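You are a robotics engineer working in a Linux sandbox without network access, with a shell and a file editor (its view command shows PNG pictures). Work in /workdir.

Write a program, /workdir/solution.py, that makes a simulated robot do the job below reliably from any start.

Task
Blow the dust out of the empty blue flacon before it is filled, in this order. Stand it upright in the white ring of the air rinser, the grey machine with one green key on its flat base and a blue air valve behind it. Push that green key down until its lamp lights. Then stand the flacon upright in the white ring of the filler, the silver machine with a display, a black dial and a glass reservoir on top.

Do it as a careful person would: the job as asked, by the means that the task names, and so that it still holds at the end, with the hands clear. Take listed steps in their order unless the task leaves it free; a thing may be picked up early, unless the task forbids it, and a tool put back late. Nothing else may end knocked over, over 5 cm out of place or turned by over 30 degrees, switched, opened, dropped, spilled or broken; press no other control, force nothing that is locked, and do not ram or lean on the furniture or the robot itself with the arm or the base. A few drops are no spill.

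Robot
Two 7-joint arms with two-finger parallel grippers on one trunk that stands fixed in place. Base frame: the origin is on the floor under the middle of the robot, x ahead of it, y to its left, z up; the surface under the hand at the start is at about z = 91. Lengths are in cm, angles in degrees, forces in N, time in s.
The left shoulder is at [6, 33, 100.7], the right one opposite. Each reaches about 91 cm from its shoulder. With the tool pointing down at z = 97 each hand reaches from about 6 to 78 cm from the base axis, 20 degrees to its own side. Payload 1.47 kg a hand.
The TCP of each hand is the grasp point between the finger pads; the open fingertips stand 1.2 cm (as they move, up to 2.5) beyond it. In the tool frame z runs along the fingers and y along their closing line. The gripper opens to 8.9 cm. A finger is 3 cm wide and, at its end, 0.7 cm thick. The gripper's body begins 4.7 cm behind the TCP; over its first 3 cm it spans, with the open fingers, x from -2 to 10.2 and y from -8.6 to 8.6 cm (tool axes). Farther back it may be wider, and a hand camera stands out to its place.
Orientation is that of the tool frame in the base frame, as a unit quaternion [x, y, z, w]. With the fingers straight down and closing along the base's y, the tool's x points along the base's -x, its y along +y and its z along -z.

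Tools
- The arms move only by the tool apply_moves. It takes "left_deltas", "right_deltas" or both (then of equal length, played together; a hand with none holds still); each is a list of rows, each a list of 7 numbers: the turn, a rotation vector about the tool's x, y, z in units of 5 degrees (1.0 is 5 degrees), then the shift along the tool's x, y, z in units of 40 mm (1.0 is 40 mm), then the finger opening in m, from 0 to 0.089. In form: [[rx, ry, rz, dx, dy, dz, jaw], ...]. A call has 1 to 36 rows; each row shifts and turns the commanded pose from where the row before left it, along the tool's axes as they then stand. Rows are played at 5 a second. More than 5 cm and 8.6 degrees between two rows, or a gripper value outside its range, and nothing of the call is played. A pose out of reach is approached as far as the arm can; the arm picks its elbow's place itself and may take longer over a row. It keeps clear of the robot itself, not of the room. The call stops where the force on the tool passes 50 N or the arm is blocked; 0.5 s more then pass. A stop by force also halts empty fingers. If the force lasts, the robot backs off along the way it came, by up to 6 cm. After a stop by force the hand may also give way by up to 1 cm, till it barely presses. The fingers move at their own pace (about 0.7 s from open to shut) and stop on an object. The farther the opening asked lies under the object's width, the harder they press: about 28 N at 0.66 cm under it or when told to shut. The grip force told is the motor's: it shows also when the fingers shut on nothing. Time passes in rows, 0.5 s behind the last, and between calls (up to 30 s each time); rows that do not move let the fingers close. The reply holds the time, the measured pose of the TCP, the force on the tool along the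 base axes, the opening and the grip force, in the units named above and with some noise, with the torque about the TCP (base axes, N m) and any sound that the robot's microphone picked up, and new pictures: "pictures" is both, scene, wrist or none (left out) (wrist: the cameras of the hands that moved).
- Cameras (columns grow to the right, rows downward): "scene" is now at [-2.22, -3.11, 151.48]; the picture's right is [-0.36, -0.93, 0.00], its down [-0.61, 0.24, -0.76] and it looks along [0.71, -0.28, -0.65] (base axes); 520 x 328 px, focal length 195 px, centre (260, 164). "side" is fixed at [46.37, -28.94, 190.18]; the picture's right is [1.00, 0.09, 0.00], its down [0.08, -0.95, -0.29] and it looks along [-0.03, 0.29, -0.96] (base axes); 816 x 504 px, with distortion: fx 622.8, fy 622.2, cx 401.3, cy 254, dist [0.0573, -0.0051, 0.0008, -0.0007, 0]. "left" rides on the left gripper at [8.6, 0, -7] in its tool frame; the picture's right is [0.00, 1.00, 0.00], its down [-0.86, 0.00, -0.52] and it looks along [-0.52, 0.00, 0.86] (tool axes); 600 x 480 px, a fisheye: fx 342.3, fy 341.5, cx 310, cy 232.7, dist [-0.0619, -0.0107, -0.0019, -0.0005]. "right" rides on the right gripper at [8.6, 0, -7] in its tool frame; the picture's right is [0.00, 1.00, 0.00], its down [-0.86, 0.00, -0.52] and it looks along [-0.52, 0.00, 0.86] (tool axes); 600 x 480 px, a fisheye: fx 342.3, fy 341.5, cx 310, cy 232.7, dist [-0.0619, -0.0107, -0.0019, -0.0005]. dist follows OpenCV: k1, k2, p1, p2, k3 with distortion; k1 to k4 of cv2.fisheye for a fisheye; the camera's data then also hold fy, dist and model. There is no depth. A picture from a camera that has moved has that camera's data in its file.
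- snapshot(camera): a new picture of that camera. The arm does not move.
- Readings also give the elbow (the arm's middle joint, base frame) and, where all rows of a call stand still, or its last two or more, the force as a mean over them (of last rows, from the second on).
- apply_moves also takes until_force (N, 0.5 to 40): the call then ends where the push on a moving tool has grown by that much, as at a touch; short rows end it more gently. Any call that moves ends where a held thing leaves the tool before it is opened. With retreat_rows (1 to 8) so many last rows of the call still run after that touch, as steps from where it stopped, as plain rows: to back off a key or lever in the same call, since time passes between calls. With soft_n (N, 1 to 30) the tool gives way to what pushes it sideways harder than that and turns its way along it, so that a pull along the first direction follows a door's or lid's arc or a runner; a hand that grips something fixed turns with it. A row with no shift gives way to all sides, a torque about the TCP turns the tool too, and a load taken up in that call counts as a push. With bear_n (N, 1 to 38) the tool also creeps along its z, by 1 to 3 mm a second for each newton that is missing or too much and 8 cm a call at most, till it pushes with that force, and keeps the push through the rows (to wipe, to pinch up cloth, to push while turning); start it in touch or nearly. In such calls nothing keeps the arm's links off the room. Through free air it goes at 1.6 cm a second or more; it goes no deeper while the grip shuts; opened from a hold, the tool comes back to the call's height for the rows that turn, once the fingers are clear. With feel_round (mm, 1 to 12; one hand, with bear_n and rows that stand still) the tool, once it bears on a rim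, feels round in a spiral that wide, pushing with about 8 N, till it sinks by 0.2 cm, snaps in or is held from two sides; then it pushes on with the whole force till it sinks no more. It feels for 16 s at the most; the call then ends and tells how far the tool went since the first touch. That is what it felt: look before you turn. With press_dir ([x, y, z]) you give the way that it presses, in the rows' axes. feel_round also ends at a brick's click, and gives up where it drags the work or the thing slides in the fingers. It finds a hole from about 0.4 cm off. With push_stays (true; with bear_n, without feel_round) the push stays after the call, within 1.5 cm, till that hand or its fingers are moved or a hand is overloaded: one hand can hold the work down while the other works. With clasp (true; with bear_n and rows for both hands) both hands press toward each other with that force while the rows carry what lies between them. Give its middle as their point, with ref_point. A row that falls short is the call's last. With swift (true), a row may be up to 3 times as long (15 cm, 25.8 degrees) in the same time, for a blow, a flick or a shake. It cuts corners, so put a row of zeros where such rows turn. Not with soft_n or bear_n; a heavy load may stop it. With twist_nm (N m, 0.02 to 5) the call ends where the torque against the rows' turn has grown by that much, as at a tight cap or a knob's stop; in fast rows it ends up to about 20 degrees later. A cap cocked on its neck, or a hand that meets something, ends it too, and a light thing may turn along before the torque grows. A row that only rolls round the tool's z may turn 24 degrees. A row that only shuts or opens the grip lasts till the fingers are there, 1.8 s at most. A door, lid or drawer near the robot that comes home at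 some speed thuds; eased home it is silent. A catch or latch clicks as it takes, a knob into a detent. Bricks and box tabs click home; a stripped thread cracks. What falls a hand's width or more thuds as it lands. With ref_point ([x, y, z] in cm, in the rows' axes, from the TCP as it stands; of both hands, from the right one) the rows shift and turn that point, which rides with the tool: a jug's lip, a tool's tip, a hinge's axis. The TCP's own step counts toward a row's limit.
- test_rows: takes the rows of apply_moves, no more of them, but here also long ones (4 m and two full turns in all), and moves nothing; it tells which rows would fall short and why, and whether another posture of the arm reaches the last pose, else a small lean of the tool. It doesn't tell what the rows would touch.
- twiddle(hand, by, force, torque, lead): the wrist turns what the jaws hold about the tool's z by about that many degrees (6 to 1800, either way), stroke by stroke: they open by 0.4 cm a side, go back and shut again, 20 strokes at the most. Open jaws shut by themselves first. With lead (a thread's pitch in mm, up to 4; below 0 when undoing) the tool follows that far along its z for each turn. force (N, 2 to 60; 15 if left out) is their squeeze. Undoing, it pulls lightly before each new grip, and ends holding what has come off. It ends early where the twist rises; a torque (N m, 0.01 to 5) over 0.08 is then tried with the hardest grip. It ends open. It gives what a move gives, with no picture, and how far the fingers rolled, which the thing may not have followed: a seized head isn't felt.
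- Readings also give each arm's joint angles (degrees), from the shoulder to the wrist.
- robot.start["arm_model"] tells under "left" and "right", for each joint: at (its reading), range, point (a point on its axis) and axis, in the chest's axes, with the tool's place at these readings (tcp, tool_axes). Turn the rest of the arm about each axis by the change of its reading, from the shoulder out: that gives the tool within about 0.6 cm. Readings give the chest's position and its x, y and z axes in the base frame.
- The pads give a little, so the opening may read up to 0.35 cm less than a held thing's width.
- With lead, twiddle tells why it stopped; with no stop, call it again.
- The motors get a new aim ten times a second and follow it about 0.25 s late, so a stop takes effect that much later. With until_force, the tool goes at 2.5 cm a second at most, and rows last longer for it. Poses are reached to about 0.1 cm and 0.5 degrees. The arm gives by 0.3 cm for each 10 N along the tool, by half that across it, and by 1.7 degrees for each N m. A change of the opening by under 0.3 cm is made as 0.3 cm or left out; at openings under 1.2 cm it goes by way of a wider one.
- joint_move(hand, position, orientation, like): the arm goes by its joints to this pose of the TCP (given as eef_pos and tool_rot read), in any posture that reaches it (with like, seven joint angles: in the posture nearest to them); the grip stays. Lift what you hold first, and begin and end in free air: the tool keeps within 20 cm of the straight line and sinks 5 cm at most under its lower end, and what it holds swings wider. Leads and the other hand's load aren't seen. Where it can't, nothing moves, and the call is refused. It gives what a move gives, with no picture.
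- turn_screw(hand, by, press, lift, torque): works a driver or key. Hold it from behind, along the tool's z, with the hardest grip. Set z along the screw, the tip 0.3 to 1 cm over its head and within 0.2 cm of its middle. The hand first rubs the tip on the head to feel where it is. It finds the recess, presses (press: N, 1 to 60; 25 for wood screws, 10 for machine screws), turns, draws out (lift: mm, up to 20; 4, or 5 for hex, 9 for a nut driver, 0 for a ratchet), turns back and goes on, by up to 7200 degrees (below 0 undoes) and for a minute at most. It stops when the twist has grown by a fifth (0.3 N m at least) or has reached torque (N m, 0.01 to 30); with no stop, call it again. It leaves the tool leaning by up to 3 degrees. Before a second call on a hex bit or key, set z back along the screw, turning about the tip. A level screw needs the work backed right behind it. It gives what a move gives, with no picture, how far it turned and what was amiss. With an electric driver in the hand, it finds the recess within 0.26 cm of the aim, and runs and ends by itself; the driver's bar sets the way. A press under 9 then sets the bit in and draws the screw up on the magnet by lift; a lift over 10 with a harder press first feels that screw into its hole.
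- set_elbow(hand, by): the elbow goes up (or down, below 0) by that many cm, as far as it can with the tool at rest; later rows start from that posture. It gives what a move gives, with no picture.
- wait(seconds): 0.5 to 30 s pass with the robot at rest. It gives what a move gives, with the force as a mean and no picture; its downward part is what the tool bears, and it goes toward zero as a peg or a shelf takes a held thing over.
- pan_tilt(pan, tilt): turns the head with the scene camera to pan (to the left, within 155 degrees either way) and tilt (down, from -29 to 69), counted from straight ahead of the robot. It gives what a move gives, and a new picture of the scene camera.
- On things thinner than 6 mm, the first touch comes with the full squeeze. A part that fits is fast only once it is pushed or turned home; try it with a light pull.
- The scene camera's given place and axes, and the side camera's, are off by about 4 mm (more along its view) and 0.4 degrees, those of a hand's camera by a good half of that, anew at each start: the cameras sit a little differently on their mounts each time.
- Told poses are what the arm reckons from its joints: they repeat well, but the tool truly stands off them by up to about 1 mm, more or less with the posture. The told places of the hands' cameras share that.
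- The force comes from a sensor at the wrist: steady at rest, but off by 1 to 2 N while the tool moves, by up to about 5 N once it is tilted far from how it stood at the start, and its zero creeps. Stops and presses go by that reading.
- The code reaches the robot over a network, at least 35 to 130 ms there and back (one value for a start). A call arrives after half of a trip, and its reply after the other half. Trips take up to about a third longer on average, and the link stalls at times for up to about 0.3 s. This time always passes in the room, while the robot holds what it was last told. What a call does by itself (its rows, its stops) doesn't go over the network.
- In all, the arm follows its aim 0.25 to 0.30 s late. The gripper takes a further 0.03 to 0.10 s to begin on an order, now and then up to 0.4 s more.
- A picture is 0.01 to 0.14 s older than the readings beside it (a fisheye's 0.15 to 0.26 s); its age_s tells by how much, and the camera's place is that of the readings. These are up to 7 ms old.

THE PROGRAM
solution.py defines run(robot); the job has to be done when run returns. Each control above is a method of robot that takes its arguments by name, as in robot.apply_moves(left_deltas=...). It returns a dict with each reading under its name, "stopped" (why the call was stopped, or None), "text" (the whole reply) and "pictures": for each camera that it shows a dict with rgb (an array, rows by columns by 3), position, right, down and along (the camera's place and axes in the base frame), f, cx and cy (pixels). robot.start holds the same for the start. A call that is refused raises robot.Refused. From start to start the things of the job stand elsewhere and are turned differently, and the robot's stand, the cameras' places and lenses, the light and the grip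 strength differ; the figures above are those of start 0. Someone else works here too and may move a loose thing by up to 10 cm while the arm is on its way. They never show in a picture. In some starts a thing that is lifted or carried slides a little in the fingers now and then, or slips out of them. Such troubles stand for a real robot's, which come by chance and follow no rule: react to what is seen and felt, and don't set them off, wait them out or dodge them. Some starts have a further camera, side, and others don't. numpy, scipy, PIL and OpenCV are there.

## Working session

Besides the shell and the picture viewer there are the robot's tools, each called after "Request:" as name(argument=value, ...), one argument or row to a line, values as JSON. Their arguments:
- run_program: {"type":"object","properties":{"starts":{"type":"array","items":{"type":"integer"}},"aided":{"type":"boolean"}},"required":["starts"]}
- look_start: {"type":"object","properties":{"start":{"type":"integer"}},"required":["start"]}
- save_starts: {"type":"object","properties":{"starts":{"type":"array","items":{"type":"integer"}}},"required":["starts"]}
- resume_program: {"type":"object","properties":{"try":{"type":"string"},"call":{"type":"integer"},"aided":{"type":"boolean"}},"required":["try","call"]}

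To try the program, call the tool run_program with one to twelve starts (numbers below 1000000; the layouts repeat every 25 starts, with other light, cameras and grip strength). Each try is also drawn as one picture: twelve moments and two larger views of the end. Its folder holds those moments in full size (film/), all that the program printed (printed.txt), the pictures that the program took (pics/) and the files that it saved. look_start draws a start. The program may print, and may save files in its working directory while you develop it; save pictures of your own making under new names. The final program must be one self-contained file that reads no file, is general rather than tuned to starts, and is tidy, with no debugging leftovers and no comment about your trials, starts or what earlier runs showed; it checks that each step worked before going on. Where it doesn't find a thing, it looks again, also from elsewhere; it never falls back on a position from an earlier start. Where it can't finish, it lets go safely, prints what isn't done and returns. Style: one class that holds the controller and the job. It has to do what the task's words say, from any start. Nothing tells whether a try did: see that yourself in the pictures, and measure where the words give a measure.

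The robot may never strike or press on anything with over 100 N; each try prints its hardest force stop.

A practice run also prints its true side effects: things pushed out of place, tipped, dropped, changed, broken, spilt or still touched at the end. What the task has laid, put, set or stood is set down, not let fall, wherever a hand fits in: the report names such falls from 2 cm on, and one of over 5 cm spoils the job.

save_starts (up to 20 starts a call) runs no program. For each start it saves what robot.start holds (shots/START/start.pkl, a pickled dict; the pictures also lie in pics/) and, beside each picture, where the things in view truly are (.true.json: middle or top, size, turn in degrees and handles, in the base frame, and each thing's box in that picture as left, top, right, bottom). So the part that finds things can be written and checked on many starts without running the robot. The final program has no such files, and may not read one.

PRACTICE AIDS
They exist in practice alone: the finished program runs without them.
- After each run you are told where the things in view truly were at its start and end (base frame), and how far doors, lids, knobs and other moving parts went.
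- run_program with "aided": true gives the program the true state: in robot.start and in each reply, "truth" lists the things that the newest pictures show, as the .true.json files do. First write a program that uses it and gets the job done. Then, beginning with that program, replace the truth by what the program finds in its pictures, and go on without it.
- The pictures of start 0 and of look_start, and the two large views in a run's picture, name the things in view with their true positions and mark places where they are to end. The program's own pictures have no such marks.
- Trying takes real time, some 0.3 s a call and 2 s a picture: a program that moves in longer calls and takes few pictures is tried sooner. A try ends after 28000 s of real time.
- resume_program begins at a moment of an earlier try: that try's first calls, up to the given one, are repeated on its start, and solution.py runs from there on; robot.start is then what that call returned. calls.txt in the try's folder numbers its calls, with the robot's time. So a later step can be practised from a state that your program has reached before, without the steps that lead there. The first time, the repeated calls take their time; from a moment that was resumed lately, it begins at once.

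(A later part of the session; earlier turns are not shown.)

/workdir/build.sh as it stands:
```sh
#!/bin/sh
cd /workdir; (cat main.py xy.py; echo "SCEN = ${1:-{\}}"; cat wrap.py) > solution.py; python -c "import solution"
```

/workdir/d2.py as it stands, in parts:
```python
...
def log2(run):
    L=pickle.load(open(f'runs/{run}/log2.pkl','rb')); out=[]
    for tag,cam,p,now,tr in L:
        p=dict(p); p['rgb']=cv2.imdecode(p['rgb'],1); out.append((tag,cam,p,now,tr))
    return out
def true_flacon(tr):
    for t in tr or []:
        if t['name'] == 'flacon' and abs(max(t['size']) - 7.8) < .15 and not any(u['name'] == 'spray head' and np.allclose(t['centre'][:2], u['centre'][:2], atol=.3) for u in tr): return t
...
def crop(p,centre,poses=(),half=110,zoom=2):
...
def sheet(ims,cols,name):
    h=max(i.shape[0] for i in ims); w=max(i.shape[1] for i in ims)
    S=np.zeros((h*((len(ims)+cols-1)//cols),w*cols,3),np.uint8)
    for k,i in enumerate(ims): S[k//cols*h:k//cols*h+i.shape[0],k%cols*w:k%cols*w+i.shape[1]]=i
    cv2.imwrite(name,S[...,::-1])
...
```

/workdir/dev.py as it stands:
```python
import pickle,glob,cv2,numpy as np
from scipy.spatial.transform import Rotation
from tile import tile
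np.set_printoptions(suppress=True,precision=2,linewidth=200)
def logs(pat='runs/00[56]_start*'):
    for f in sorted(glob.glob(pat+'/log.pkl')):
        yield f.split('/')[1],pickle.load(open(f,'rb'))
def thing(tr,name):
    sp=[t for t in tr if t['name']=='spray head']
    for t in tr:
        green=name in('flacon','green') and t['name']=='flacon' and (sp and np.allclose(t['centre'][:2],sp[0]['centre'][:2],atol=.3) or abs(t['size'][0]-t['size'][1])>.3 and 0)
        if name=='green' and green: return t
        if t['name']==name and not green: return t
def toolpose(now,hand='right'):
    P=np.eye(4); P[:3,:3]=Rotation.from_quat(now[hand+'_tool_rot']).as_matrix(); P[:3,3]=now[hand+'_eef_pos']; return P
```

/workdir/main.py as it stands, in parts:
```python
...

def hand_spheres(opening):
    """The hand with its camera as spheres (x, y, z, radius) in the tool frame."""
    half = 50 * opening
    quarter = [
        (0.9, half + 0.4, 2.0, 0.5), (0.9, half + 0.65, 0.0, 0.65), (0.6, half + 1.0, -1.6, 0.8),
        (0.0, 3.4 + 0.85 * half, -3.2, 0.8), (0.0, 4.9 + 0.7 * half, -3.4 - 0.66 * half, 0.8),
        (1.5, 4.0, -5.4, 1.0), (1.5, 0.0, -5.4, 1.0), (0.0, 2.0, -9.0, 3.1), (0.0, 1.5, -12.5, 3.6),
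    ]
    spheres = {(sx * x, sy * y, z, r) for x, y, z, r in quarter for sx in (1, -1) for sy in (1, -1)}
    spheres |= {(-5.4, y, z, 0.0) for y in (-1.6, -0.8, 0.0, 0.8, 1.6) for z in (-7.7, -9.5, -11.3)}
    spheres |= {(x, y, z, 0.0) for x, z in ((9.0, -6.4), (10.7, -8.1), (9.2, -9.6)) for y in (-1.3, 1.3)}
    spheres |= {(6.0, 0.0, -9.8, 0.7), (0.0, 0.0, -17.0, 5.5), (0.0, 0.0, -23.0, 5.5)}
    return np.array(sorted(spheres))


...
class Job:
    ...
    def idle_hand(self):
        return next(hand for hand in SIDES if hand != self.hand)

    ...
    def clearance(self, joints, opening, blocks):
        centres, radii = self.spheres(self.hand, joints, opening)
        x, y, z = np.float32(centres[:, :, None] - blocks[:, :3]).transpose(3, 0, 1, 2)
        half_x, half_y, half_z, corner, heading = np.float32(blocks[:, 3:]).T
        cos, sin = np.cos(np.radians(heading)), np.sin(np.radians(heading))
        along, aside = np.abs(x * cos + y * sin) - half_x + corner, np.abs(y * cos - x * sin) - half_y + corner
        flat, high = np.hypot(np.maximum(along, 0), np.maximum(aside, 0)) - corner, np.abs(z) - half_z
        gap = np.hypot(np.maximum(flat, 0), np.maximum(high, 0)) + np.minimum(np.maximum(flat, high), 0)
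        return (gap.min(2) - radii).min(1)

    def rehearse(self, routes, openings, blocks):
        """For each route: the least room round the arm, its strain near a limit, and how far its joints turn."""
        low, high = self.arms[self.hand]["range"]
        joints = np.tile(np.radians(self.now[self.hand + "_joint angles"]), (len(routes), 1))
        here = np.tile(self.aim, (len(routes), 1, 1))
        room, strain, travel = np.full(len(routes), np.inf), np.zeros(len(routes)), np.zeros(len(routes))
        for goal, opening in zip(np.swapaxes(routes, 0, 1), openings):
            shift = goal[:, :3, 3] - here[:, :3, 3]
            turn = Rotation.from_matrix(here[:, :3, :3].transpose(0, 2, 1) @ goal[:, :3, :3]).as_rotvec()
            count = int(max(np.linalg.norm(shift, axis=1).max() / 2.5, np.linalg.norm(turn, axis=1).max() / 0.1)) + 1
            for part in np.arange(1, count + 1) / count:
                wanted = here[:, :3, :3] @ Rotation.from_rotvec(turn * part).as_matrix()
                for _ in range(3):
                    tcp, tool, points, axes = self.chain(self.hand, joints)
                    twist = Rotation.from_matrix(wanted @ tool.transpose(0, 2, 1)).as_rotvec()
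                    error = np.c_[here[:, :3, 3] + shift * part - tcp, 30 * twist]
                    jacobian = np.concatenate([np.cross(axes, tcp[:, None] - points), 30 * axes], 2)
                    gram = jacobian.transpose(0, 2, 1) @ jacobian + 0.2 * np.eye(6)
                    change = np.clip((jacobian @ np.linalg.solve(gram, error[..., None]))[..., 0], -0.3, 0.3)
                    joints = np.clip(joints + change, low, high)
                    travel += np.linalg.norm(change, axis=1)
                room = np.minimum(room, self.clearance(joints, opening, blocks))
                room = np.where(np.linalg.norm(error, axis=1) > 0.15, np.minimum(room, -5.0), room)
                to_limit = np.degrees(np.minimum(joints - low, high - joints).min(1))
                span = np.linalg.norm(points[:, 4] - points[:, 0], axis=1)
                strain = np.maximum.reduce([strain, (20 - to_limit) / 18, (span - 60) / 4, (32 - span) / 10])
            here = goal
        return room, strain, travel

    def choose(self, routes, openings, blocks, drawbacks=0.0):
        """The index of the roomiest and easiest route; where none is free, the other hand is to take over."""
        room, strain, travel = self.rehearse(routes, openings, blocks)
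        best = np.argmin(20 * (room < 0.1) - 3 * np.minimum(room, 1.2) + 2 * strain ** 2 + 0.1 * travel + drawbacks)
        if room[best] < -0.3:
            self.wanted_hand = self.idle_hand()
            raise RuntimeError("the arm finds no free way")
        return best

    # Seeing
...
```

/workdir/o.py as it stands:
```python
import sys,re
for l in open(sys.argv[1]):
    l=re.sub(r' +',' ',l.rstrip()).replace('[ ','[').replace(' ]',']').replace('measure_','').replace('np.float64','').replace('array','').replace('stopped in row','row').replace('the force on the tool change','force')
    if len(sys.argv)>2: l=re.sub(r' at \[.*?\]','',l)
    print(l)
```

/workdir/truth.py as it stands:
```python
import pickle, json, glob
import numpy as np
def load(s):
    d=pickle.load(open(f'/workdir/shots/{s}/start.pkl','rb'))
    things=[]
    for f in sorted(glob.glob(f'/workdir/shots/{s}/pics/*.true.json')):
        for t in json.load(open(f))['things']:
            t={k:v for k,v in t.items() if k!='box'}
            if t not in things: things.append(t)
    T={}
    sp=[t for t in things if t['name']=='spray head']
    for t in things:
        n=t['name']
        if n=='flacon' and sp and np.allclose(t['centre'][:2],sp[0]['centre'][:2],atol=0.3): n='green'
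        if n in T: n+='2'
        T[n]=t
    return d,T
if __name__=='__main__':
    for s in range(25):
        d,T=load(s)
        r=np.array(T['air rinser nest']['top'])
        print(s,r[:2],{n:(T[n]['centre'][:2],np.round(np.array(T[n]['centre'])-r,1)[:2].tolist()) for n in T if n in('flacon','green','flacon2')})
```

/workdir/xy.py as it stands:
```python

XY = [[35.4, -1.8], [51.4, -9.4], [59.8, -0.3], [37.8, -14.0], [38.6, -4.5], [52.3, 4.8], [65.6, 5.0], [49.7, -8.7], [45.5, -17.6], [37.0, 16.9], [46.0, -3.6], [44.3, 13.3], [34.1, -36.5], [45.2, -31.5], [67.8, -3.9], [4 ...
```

```bash
cd /workdir && python o.py runs/013_start1/out.txt | head -120; cat d2.py
```

```text
scenario 1 [('rinser', 4.5, 0), ('filler', 9.3, 0)]
 0 7.1 survey q0.81 op8.88 at [51.36 -9.25 90.99] rel [17.25 2.24 -30.99] ax [0.4 -0.1] err [-0.03 0.14 -0.01] tilt 0
 plan #30/133 room 0.9 strain 0.0 travel 5.0
ring rinser right -9 q0.65 (([57.06, 13.06, 92.95]), (0.6)) [0.05 0.07 -0.05]
 plan #4/19 room 0.9 strain 0.0 travel 3.5
 go #2/6 room 3.5 strain 0.0 travel 1.3
 2 16.1 hover q0.67 op8.88 at [51.6 -9.42 90.93] rel [8.45 0.05 -15.12] ax [-1.7 -0.2] err [0.02 0.13 -0.07] tilt 0
 3 19.8 standing q0.11 op8.88 None err [58.3, -9.3, 94.9] tilt 0
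Setback: the flacon is not where it was.
 4 25.7 survey q0.79 op8.88 at [58.29 -9.07 91.03] rel [24.12 3.11 -31.] ax [0.3 -0.6] err [-0.01 0.19 0.03] tilt 0
 plan #5/19 room 0.9 strain 0.0 travel 4.3
 5 29.1 hover q0.69 op8.88 at [58.42 -9.21 90.99] rel [8.31 0.01 -15.02] ax [-0.9 0.] err [-0.02 0.15 -0.01] tilt 0
 6 32.5 standing q0.72 op8.88 at [58.36 -9.16 91.08] rel [3.65 0.03 -11.99] ax [-0. -0.5] err [-0.05 0.11 0.08] tilt 0
 7 34.7 standing q0.73 op8.88 at [58.24 -9.1 91.03] rel [2.57 0.03 -9.51] ax [0.5 -0.2] err [-0.14 0.1 0.03] tilt 0
 8 36.8 standing q0.70 op8.88 at [58.24 -9.14 90.99] rel [1.81 -0. -7.08] ax [1.1 0.1] err [-0.08 0.09 -0.01] tilt 0
 9 38.7 standing q0.66 op8.88 at [58.3 -9.15 91.01] rel [1.13 -0.04 -5.05] ax [0.7 0.2] err [-0.05 0.12 0.] tilt 0
 11 40.9 hold q0.66 op4.12 at [58.4 -9.11 91.] rel [1.17 0.06 -5.09] ax [0.5 0.4] err [-0.03 0.1 0.] tilt 0
 12 43.2 hold q0.65 op4.12 at [58.45 -9.25 94.37] rel [1.32 0.05 -5.1] ax [-0.4 0.4] err [0.12 0.08 -0.03] tilt 1
 13 46.7 hold q0.61 op4.12 at [43.9 -9.25 94.49] rel [1.32 0.04 -5.07] ax [-0.8 0.5] err [0.05 0.06 -0.01] tilt 1
 14 50.8 hold q0.55 op4.12 at [43.53 12.91 94.47] rel [1.22 0.04 -5.07] ax [1.3 0.3] err [0.12 0.03 -0.03] tilt 1
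 15 53.5 hold q0.66 op4.12 at [50.83 12.98 94.46] rel [1.26 0.01 -5.07] ax [0. 0.4] err [0.04 0.01 -0.04] tilt 1
INJECT ('rinser', 4.5, 0)
Setback: injected.
 16 63.4 survey q0.65 op8.84 at [47.08 16.86 93.59] rel [10.69 27.94 -28.44] ax TILT 84 to -157 err [-0.09 -0.14 0.38] tilt 115
 set_upright #3/7 room 12.0 strain 0.0 travel 1.3
 17 66.7 hover q0.55 op8.84 at [44.67 15.34 90.45] rel [9.53 0.01 -15.6] ax [1.1 4.9] err [1.15 0.17 0.74] tilt 115
 plan #9/19 room 0.9 strain 0.0 travel 1.6
 18 68.9 hover q0.58 op8.84 at [44.57 15.34 90.43] rel [7.98 -0.33 -15.61] ax [2.3 4.9] err [1.13 0.18 0.71] tilt 115
 19 72.5 standing q0.41 op8.84 None err [43.6, 15.5, 93.6] tilt 115
Setback: the flacon is not where it was.
 20 78.4 survey q0.65 op8.84 at [46.97 16.79 93.6] rel [10.59 27.85 -28.46] ax TILT 83 to -157 err [-0.17 -0.26 0.47] tilt 115
 set_upright #3/7 room 12.0 strain 0.0 travel 1.3
 21 81.8 hover q0.55 op8.84 at [44.73 15.37 90.46] rel [9.71 0.26 -15.6] ax [-0.7 4.3] err [1.09 0.16 0.75] tilt 115
 plan #9/19 room 0.9 strain 0.0 travel 1.6
 22 84.1 hover q0.58 op8.84 at [44.65 15.3 90.41] rel [8.19 -0.35 -15.68] ax [1.5 5.9] err [1.14 0.2 0.69] tilt 115
 23 87.6 standing q0.43 op8.84 at [44.84 15.37 90.18] rel [3.8 -0.35 -12.87] ax [2. 4.5] err [1.38 0.18 0.46] tilt 115
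 24 89.8 standing q0.37 op8.84 None err [43.6, 15.5, 93.6] tilt 115
Setback: the flacon is not where it was.
 25 96.1 survey q0.65 op8.84 at [46.9 16.76 93.59] rel [10.49 27.91 -28.48] ax TILT 83 to -156 err [-0.21 -0.32 0.49] tilt 115
 set_upright #3/7 room 12.1 strain 0.0 travel 1.3
 26 99.6 hover q0.56 op8.84 at [44.82 15.36 90.44] rel [9.82 0.26 -15.54] ax [0.6 4.1] err [1.26 0.15 0.73] tilt 115
 plan #9/19 room 0.9 strain 0.0 travel 1.6
 27 101.9 hover q0.55 op8.84 at [44.58 15.36 90.42] rel [7.91 -0.24 -15.63] ax [4.6 4.8] err [1.3 0.19 0.7] tilt 115
 28 105.5 standing q0.42 op8.84 None err [43.6, 15.5, 93.6] tilt 115
Setback: the flacon is not where it was.
 29 111.4 survey q0.65 op8.84 at [47.52 17.09 93.32] rel [11.05 28.26 -28.73] ax TILT 91 to -161 err [0.19 0.37 -0.37] tilt 115
 set_upright #3/7 room 12.0 strain 0.0 travel 1.4
 30 114.8 hover q0.54 op8.84 at [44.76 15.27 90.46] rel [9.29 -0.49 -15.59] ax [1.2 6.] err [1.24 0.18 0.74] tilt 115
 plan #9/19 room 0.9 strain 0.0 travel 1.6
 31 117.2 hover q0.53 op8.84 at [44.62 15.32 90.44] rel [7.91 -0.3 -15.63] ax [0.3 5.] err [1.04 0.16 0.73] tilt 115
 32 120.6 standing q0.42 op8.84 at [44.93 15.39 90.17] rel [3.97 -0.2 -12.88] ax [1.2 4.4] err [1.41 0.19 0.46] tilt 115
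 33 122.8 standing q0.36 op8.84 None err [43.6, 15.5, 93.6] tilt 115
Setback: the flacon is not where it was.
 34 129.2 survey q0.64 op8.84 at [46.99 16.78 93.55] rel [10.59 27.83 -28.49] ax TILT 83 to -157 err [-0.16 -0.24 0.4] tilt 115
 set_upright #3/7 room 12.0 strain 0.0 travel 1.4
 35 132.6 hover q0.56 op8.84 at [44.78 15.35 90.46] rel [9.69 0.25 -15.54] ax [0.1 4.4] err [1.19 0.15 0.74] tilt 115
 plan #9/19 room 0.9 strain 0.0 travel 1.6
 36 135.0 hover q0.53 op8.84 at [44.66 15.36 90.42] rel [8.01 -0.2 -15.69] ax [0.7 4.8] err [1.1 0.18 0.7] tilt 115
 37 138.6 standing q0.40 op8.84 None err [43.6, 15.5, 93.6] tilt 115
Setback: the flacon is not where it was.
 38 144.5 survey q0.66 op8.84 at [47.02 16.87 93.5] rel [10.58 27.96 -28.55] ax TILT 83 to -156 err [-0.12 -0.19 0.35] tilt 115
 set_upright #3/7 room 12.0 strain 0.0 travel 1.5
 39 147.9 hover q0.56 op8.84 at [44.83 15.32 90.48] rel [9.79 0.09 -15.54] ax [-1.9 4.6] err [1.1 0.13 0.77] tilt 115
 plan #9/19 room 0.9 strain 0.0 travel 1.6
 40 150.2 hover q0.59 op8.84 at [44.57 15.35 90.42] rel [8.03 -0.23 -15.65] ax [3.1 4.5] err [1.18 0.16 0.7] tilt 115
 41 153.7 standing q0.42 op8.84 None err [43.6, 15.5, 93.6] tilt 115
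Setback: the flacon is not where it was.
 42 159.6 survey q0.65 op8.84 at [47.11 16.97 93.39] rel [10.7 28.08 -28.64] ax TILT 85 to -157 err [-0.07 -0.04 0.16] tilt 115
 set_upright #4/7 room 11.7 strain 0.0 travel 1.5
 43 162.9 hover q0.55 op8.84 at [47.73 16.04 94.17] rel [12.58 -0.82 -11.84] ax TILT 96 to -171 err [0.25 -0.19 0.18] tilt 115
 set_upright #23/504 room 0.9 strain 0.0 travel 5.9 (-171, -20) (-130, -14)
 go #1/12 room 4.5 strain 0.0 travel 3.2
 44 172.7 hover q0.56 op8.84 at [41.9 15.17 92.19] rel [-1.38 -0.17 -10.57] ax TILT 58 to 6 err [-1.58 0.24 0.64] tilt 115
 set_upright #393/684 room 0.9 strain 0.0 travel 3.2 (-174, -20) (100, 12)
 45 179.1 hover q0.57 op8.84 at [42.02 15.07 92.03] rel [-1.64 0.07 -10.16] ax TILT 55 to 8 err [-1.59 0.17 0.65] tilt 115
 stop row 20 (right hand): force [0.6, 0.0, 0.8] []
 no way go -5.0
Setback: the arm finds no free way.
 go #1/12 room 10.9 strain 0.0 travel 4.5
 46 224.7 survey q0.83 op8.88 at [41.08 -9.26 93.36] rel [5.43 -19.78 -28.57] ax TILT 91 to 101 err [0.12 -0.15 0.22] tilt 92
 set_upright #3/7 room 12.0 strain 0.0 travel 1.3
 47 227.6 hover q0.77 op8.88 at [40.7 -9.25 93.52] rel [8.66 -3.98 -12.37] ax TILT 93 to 97 err [0.01 -0.08 0.25] tilt 92
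 set_upright #4/420 room 0.9 strain 0.0 travel 5.4 (97, -37) (0, 56)
 48 237.0 hover q0.74 op8.88 at [40.88 -8.78 93.25] rel [-9.36 -0.26 -7.54] ax TILT 91 to 100 err [0.35 -0.02 0.09] tilt 92
 stop row 18 (left hand): forced [0.8, -0.4, -0.8] []
 49 267.3 survey q0.83 op8.88 at [40.98 -5.46 91.] rel [5.63 -15.88 -31.09] ax [0.6 -0.6] err [0.4 -0.33 -0.] tilt 0
 plan #68/133 room 0.9 strain 0.1 travel 4.1
ring rinser left 21 q0.68 (([56.85, 12.84, 93.28]), (0.6)) [-0.2 -0.09 0.28]
 plan #9/19 room 0.8 strain 0.1 travel 2.7
 51 275.0 hover q0.78 op8.88 at [40.38 -5.31 91.31] rel [7.62 0.17 -14.64] ax [-1.1 0.3] err [-0.3 -0.09 0.31] tilt 0
 52 278.3 standing q0.78 op8.88 at [40.38 -5.3 91.31] rel [3.87 -0.05 -11.62] ax [-1.4 0.3] err [-0.31 -0.08 0.3] tilt 0
 53 280.4 standing q0.82 op8.88 at [40.42 -5.28 91.28] rel [2.96 -0.08 -9.17] ax [-0.1 0.4] err [-0.19 -0.06 0.28] tilt 0
 54 282.6 standing q0.80 op8.88 at [40.47 -5.26 91.18] rel [2.09 -0.04 -6.75] ax [-0.5 0.3] err [-0.16 -0.04 0.18] tilt 0
 55 284.5 standing q0.77 op8.88 at [40.44 -5.24 91.2] rel [1.37 -0.03 -4.79] ax [0.6 0.2] err [-0.12 -0.03 0.2] tilt 0
 57 286.8 hold q0.67 op4.08 at [40.56 -5.24 91.22] rel [1.42 -0.04 -4.76] ax [0.6 0.2] err [-0.1 -0.03 0.22] tilt 0
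 58 289.3 hold q0.66 op4.08 at [40.57 -5.2 94.76] rel [1.49 -0.02 -4.76] ax [-0.8 0.3] err [-0.08 0.02 0.26] tilt 0
 59 292.9 hold q0.64 op4.08 at [43.53 12.8 94.99] rel [1.51 0.01 -4.75] ax [-0.7 0.1] err [-0.11 0.04 0.19] tilt 1
 60 294.3 hold q0.64 op4.08 at [43.35 12.61 94.75] rel [1.36 -0.05 -4.77] ax [1.2 0.6] err [-0.09 0.01 0.25] tilt 0
 61 297.1 hold q0.60 op4.08 at [50.54 12.77 94.8] rel [1.42 -0.04 -4.75] ax [1. 0.7] err [-0.03 -0.05 0.2] tilt 0
 62 299.3 hold q0.60 op4.08 at [52.81 12.72 94.76] rel [1.41 -0.06 -4.8] ax [0.8 0.7] err [-0.06 0. 0.16] tilt 0
 63 301.5 hold q0.63 op4.08 at [55.14 12.86 94.78] rel [1.45 -0.03 -4.74] ax [0.1 0.4] err [-0.06 0.01 0.18] tilt 1
 64 303.5 hold q0.60 op4.08 at [56.91 12.83 94.78] rel [1.53 -0.04 -4.77] ax [-0.8 0.8] err [-0.07 -0.01 0.18] tilt 1
 stop row 15 (left hand): forced [0.8, -0.1, -0.4] []
 65 307.4 hold q0.63 op4.08 at [56.88 12.81 93.31] rel [1.52 -0.02 -4.65] ax [-0.1 0.5] err [-0.02 0.05 0.31] tilt 1
 66 312.5 stands_in q0.65 op8.88 at [56.88 12.77 93.32] rel [11.18 -0.07 -13.02] ax [-0.8 0.4] err [-0.11 -0.09 0.32] tilt 0
 blow #1/4 room 1.3 strain 0.0 travel 0.6
 key facing -0.0
 68 316.5 stands_in q0.57 op0.00 at [56.96 12.69 93.26] rel [11.12 3.42 -8.48] ax [-0.8 2.] err [-0.09 -0.08 0.25] tilt 0
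 glow 0.000
 stop None [-0.9, 1.2, 4.9] ['heard: click']
 glow 0.049
 71 325.9 stands_in q0.56 op0.00 at [56.96 12.73 93.28] rel [11.26 3.42 -8.53] ax [-0.3 1.9] err [-0.04 -0.05 0.28] tilt 0
 plan #78/133 room 0.9 strain 0.1 travel 7.2
ring filler left -19 q0.70 (([56.99, -28.13, 93.16]), (0.5)) [0.03 -0.12 0.16]
 plan #11/19 room 0.8 strain 0.1 travel 6.2
 73 336.8 hover q0.67 op8.88 at [57.6 12.89 93.29] rel [11.95 -0.21 -12.8] ax [-5.3 1.5] err [0.29 -0.15 0.27] tilt 0
 74 339.8 standing q0.71 op7.00 at [56.71 12.68 93.3] rel [9.54 -0.17 -8.85] ax [0.7 0.7] err [-0.21 -0.09 0.3] tilt 0
 75 342.3 standing q0.68 op7.00 at [56.8 12.75 93.3] rel [8.11 -0.13 -5.65] ax [-0.3 0.4] err [-0.17 -0.09 0.3] tilt 0
 76 344.7 standing q0.68 op7.00 at [56.74 12.77 93.2] rel [4.55 -0.02 -5.35] ax [-0.5 0.3] err [-0.23 -0.05 0.2] tilt 0
 77 347.2 standing q0.62 op7.00 at [57.02 12.96 93.28] rel [1.38 0.04 -4.87] ax [-0.6 -0.2] err [0.09 0. 0.28] tilt 0
from dev import *
import main
from main import *
from truth import load
class Fake: pass
def job(s=0):
    r=Fake(); r.start=load(s)[0]; j=Job(r); j.hand='right'; return j
def log2(run):
    L=pickle.load(open(f'runs/{run}/log2.pkl','rb')); out=[]
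    for tag,cam,p,now,tr in L:
        p=dict(p); p['rgb']=cv2.imdecode(p['rgb'],1); out.append((tag,cam,p,now,tr))
    return out
def true_flacon(tr):
    for t in tr or []:
        if t['name'] == 'flacon' and abs(max(t['size']) - 7.8) < .15 and not any(u['name'] == 'spray head' and np.allclose(t['centre'][:2], u['centre'][:2], atol=.3) for u in tr): return t
def proj(p,points):
    x, y, z = ((points - p["position"]) @ p[axis] for axis in ("right", "down", "along"))
    radius = np.hypot(x, y) + 1e-9; angle = np.arctan2(radius, z); scale = lens(p, angle) / radius
    return np.stack([p["cx"] - 0.5 + p["f"] * scale * x, p["cy"] - 0.5 + p.get("fy", p["f"]) * scale * y],-1)
def crop(p,centre,poses=(),half=110,zoom=2):
    c=proj(p,np.array(centre)); x0,y0=int(c[0]-half),int(c[1]-half)
    M=np.float32([[zoom,0,-zoom*x0+ (zoom-1)/2],[0,zoom,-zoom*y0+(zoom-1)/2]])
    im=cv2.warpAffine(p['rgb'],M,(2*half*zoom,2*half*zoom),flags=cv2.INTER_CUBIC)
    for pose,col,*o in poses:
        if pose is None: continue
        pts,_=(o[0] if o else flacon_outline)(place(np.linalg.inv(pose),p['position']))
        for u in proj(p,place(pose,pts))[::2]:
            v=M@[*u,1]; cv2.circle(im,(int(round(v[0])),int(round(v[1]))),1,col,-1)
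    return im
def sheet(ims,cols,name):
    h=max(i.shape[0] for i in ims); w=max(i.shape[1] for i in ims)
    S=np.zeros((h*((len(ims)+cols-1)//cols),w*cols,3),np.uint8)
    for k,i in enumerate(ims): S[k//cols*h:k//cols*h+i.shape[0],k%cols*w:k%cols*w+i.shape[1]]=i
    cv2.imwrite(name,S[...,::-1])
def heading_of(now,hand): return bearing(toolpose(now,hand)[:3,1])-90
def state(run,k,hand=None):
    """A Job in the state of look k of a logged run, with true machines."""
    tag,cam,p,now,tr=log2(run)[k]; s=int(run.split('start')[1])%25; T=load(s)[1]
    j=job(s); j.hand=hand or cam; j.now={**j.now,**now}; j.aim=j.pose(j.hand)
    j.machines={'rinser':frame(T['air rinser nest']['top']),'filler':frame(T['filler nest']['top'])}
    t=true_flacon(tr); j.flacon=frame(np.array(t['centre'])-3.9*UP) if t else None
    return j
def explain(j,route,openings,blocks):
    rec=[]; orig=j.clearance
    def cl(joints,opening,bl):
        c,r=j.spheres(j.hand,joints,opening); per=[orig(joints,opening,bl[i:i+1])[0] for i in range(len(bl))]; b=int(np.argmin(per))
        B=bl[b]; d=np.abs(c[0]-B[:3])-B[3:6]; g=np.linalg.norm(np.maximum(d,0),axis=1)+np.minimum(d.max(1),0)-r
        rec.append((min(per),b,int(np.argmin(g)),j.chain(j.hand,joints)[0][0],np.degrees(joints[0]),c[0,0])); return orig(joints,opening,bl)
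    j.clearance=cl; res=j.rehearse([route],openings,blocks); del j.clearance
    w=min(rec,key=lambda r:r[0]); print('room %.1f'%res[0][0],'strain %.1f'%res[1][0],'worst %.1f block'%w[0],w[1],blocks[w[1]][:6],'sphere',w[2],'tcp',w[3],'joints',w[4].round(),'elbow',w[5]); return rec
def catch(j,f,*a):
    got=[]
    def ch(routes,openings,blocks): got.append((routes,openings,blocks)); return 0
    j.choose=ch
    try: f(*a)
    finally: del j.choose
    return got[0]
def catch(j,f,*a):
    got=[]
    class Stop(Exception): pass
    def ch(routes,openings,blocks,d=0): got.append((routes,openings,blocks)); j.draw=d; raise Stop
    j.choose=ch
    try: f(*a)
    except Stop: pass
    finally: del j.choose
    return got[0]
def hl(p):
    h=bearing(p[:3,1])-90; return int(round((h+180)%360-180)),int(round(np.degrees(np.arctan2(p[:3,2]@direction(h),-p[2,2]))))Exception ignored on flushing sys.stdout:
BrokenPipeError: [Errno 32] Broken pipe
```

```bash
cd /workdir && cat > t40.py <<'E'
from d2 import *
ims=[]
for run,ks in (('013_start6',[13,14,16,18,31,33]),('013_start15',[12,13,15]),('013_start1',[16,17,44])):
    L=log2(run)
    for k in ks:
        tag,cam,p,now,tr=L[k]; t=true_flacon(tr)
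        if k==ks[0]: print(t)
        ims.append(crop(p,t['centre'],half=90,zoom=2))
sheet(ims,4,'v40.png')
E
python t40.py; ls runs | grep -E "^01[01]"
```

```text
{'name': 'flacon', 'centre': [63.7, 22.7, 96.0], 'size': [4.4, 4.4, 7.8], 'yaw': 112.0, 'tilt': 75, 'foot_top_z': [92.2, 99.7]}
{'name': 'flacon', 'centre': [58.0, 26.6, 96.1], 'size': [4.4, 4.4, 7.8], 'yaw': 121.0, 'tilt': 72, 'foot_top_z': [92.7, 99.4]}
{'name': 'flacon', 'centre': [43.6, 15.5, 93.6], 'size': [4.4, 4.4, 7.8], 'yaw': 138.0, 'tilt': 115, 'foot_top_z': [89.3, 97.9]}
010_start13
010_start14
010_start15
010_start16
010_start17
010_start18
010_start19
010_start20
010_start21
010_start22
010_start23
010_start24
011_start0
011_start1
011_start3
011_start6
011_start8
```

View /workdir/v40.png

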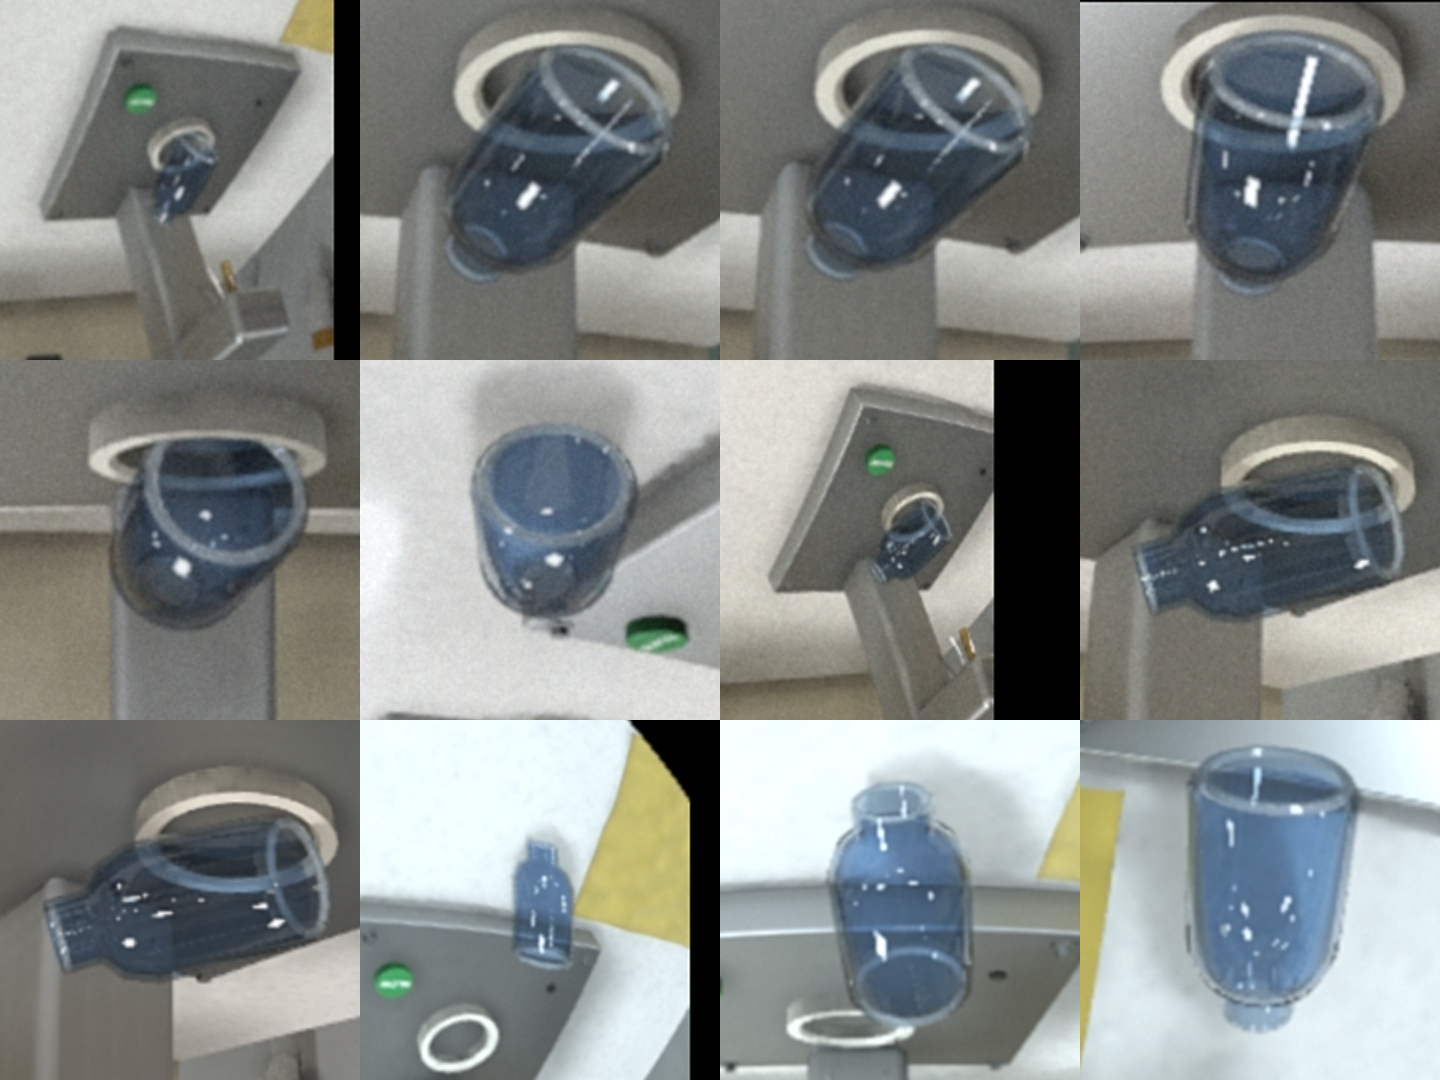

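```bash
cd /workdir && python - <<'E'
s=open('main.py').read()
old=s[s.index("        flat, high = np.hypot(np.maximum(along, 0)"):s.index("    def rehearse(")]
s=s.replace(old,'''        gap = corner_distance(corner_distance(along, aside) - corner, np.abs(z) - half_z)
        return (gap.min(2) - radii).min(1)

''')
s=s.replace('''def hand_spheres(opening):''','''def corner_distance(x, y):
    """The signed distance from the quadrant in which both are negative."""
    return np.hypot(np.maximum(x, 0), np.maximum(y, 0)) + np.minimum(np.maximum(x, y), 0)


def hand_spheres(opening):''')
s=s.replace('''        best = np.argmin(20 * (room < 0.1) - 3 * np.minimum(room, 1.2) + 2 * strain ** 2 + 0.1 * travel + drawbacks)
        if room[best] < -0.3:
            self.wanted_hand = self.idle_hand()
            raise RuntimeError("the arm finds no free way")
        return best
''','''        if room.max() < -0.3:
            self.wanted_hand = self.idle_hand()
            raise RuntimeError("the arm finds no free way")
        costs = 20 * (room < 0.1) - 3 * np.minimum(room, 1.2) + 2 * strain ** 2 + 0.1 * travel + drawbacks
        return np.argmin(np.where(room < -0.3, np.inf, costs))
''')
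open('main.py','w').write(s)
E
./build.sh "{}"
```

```text
(no output)
```

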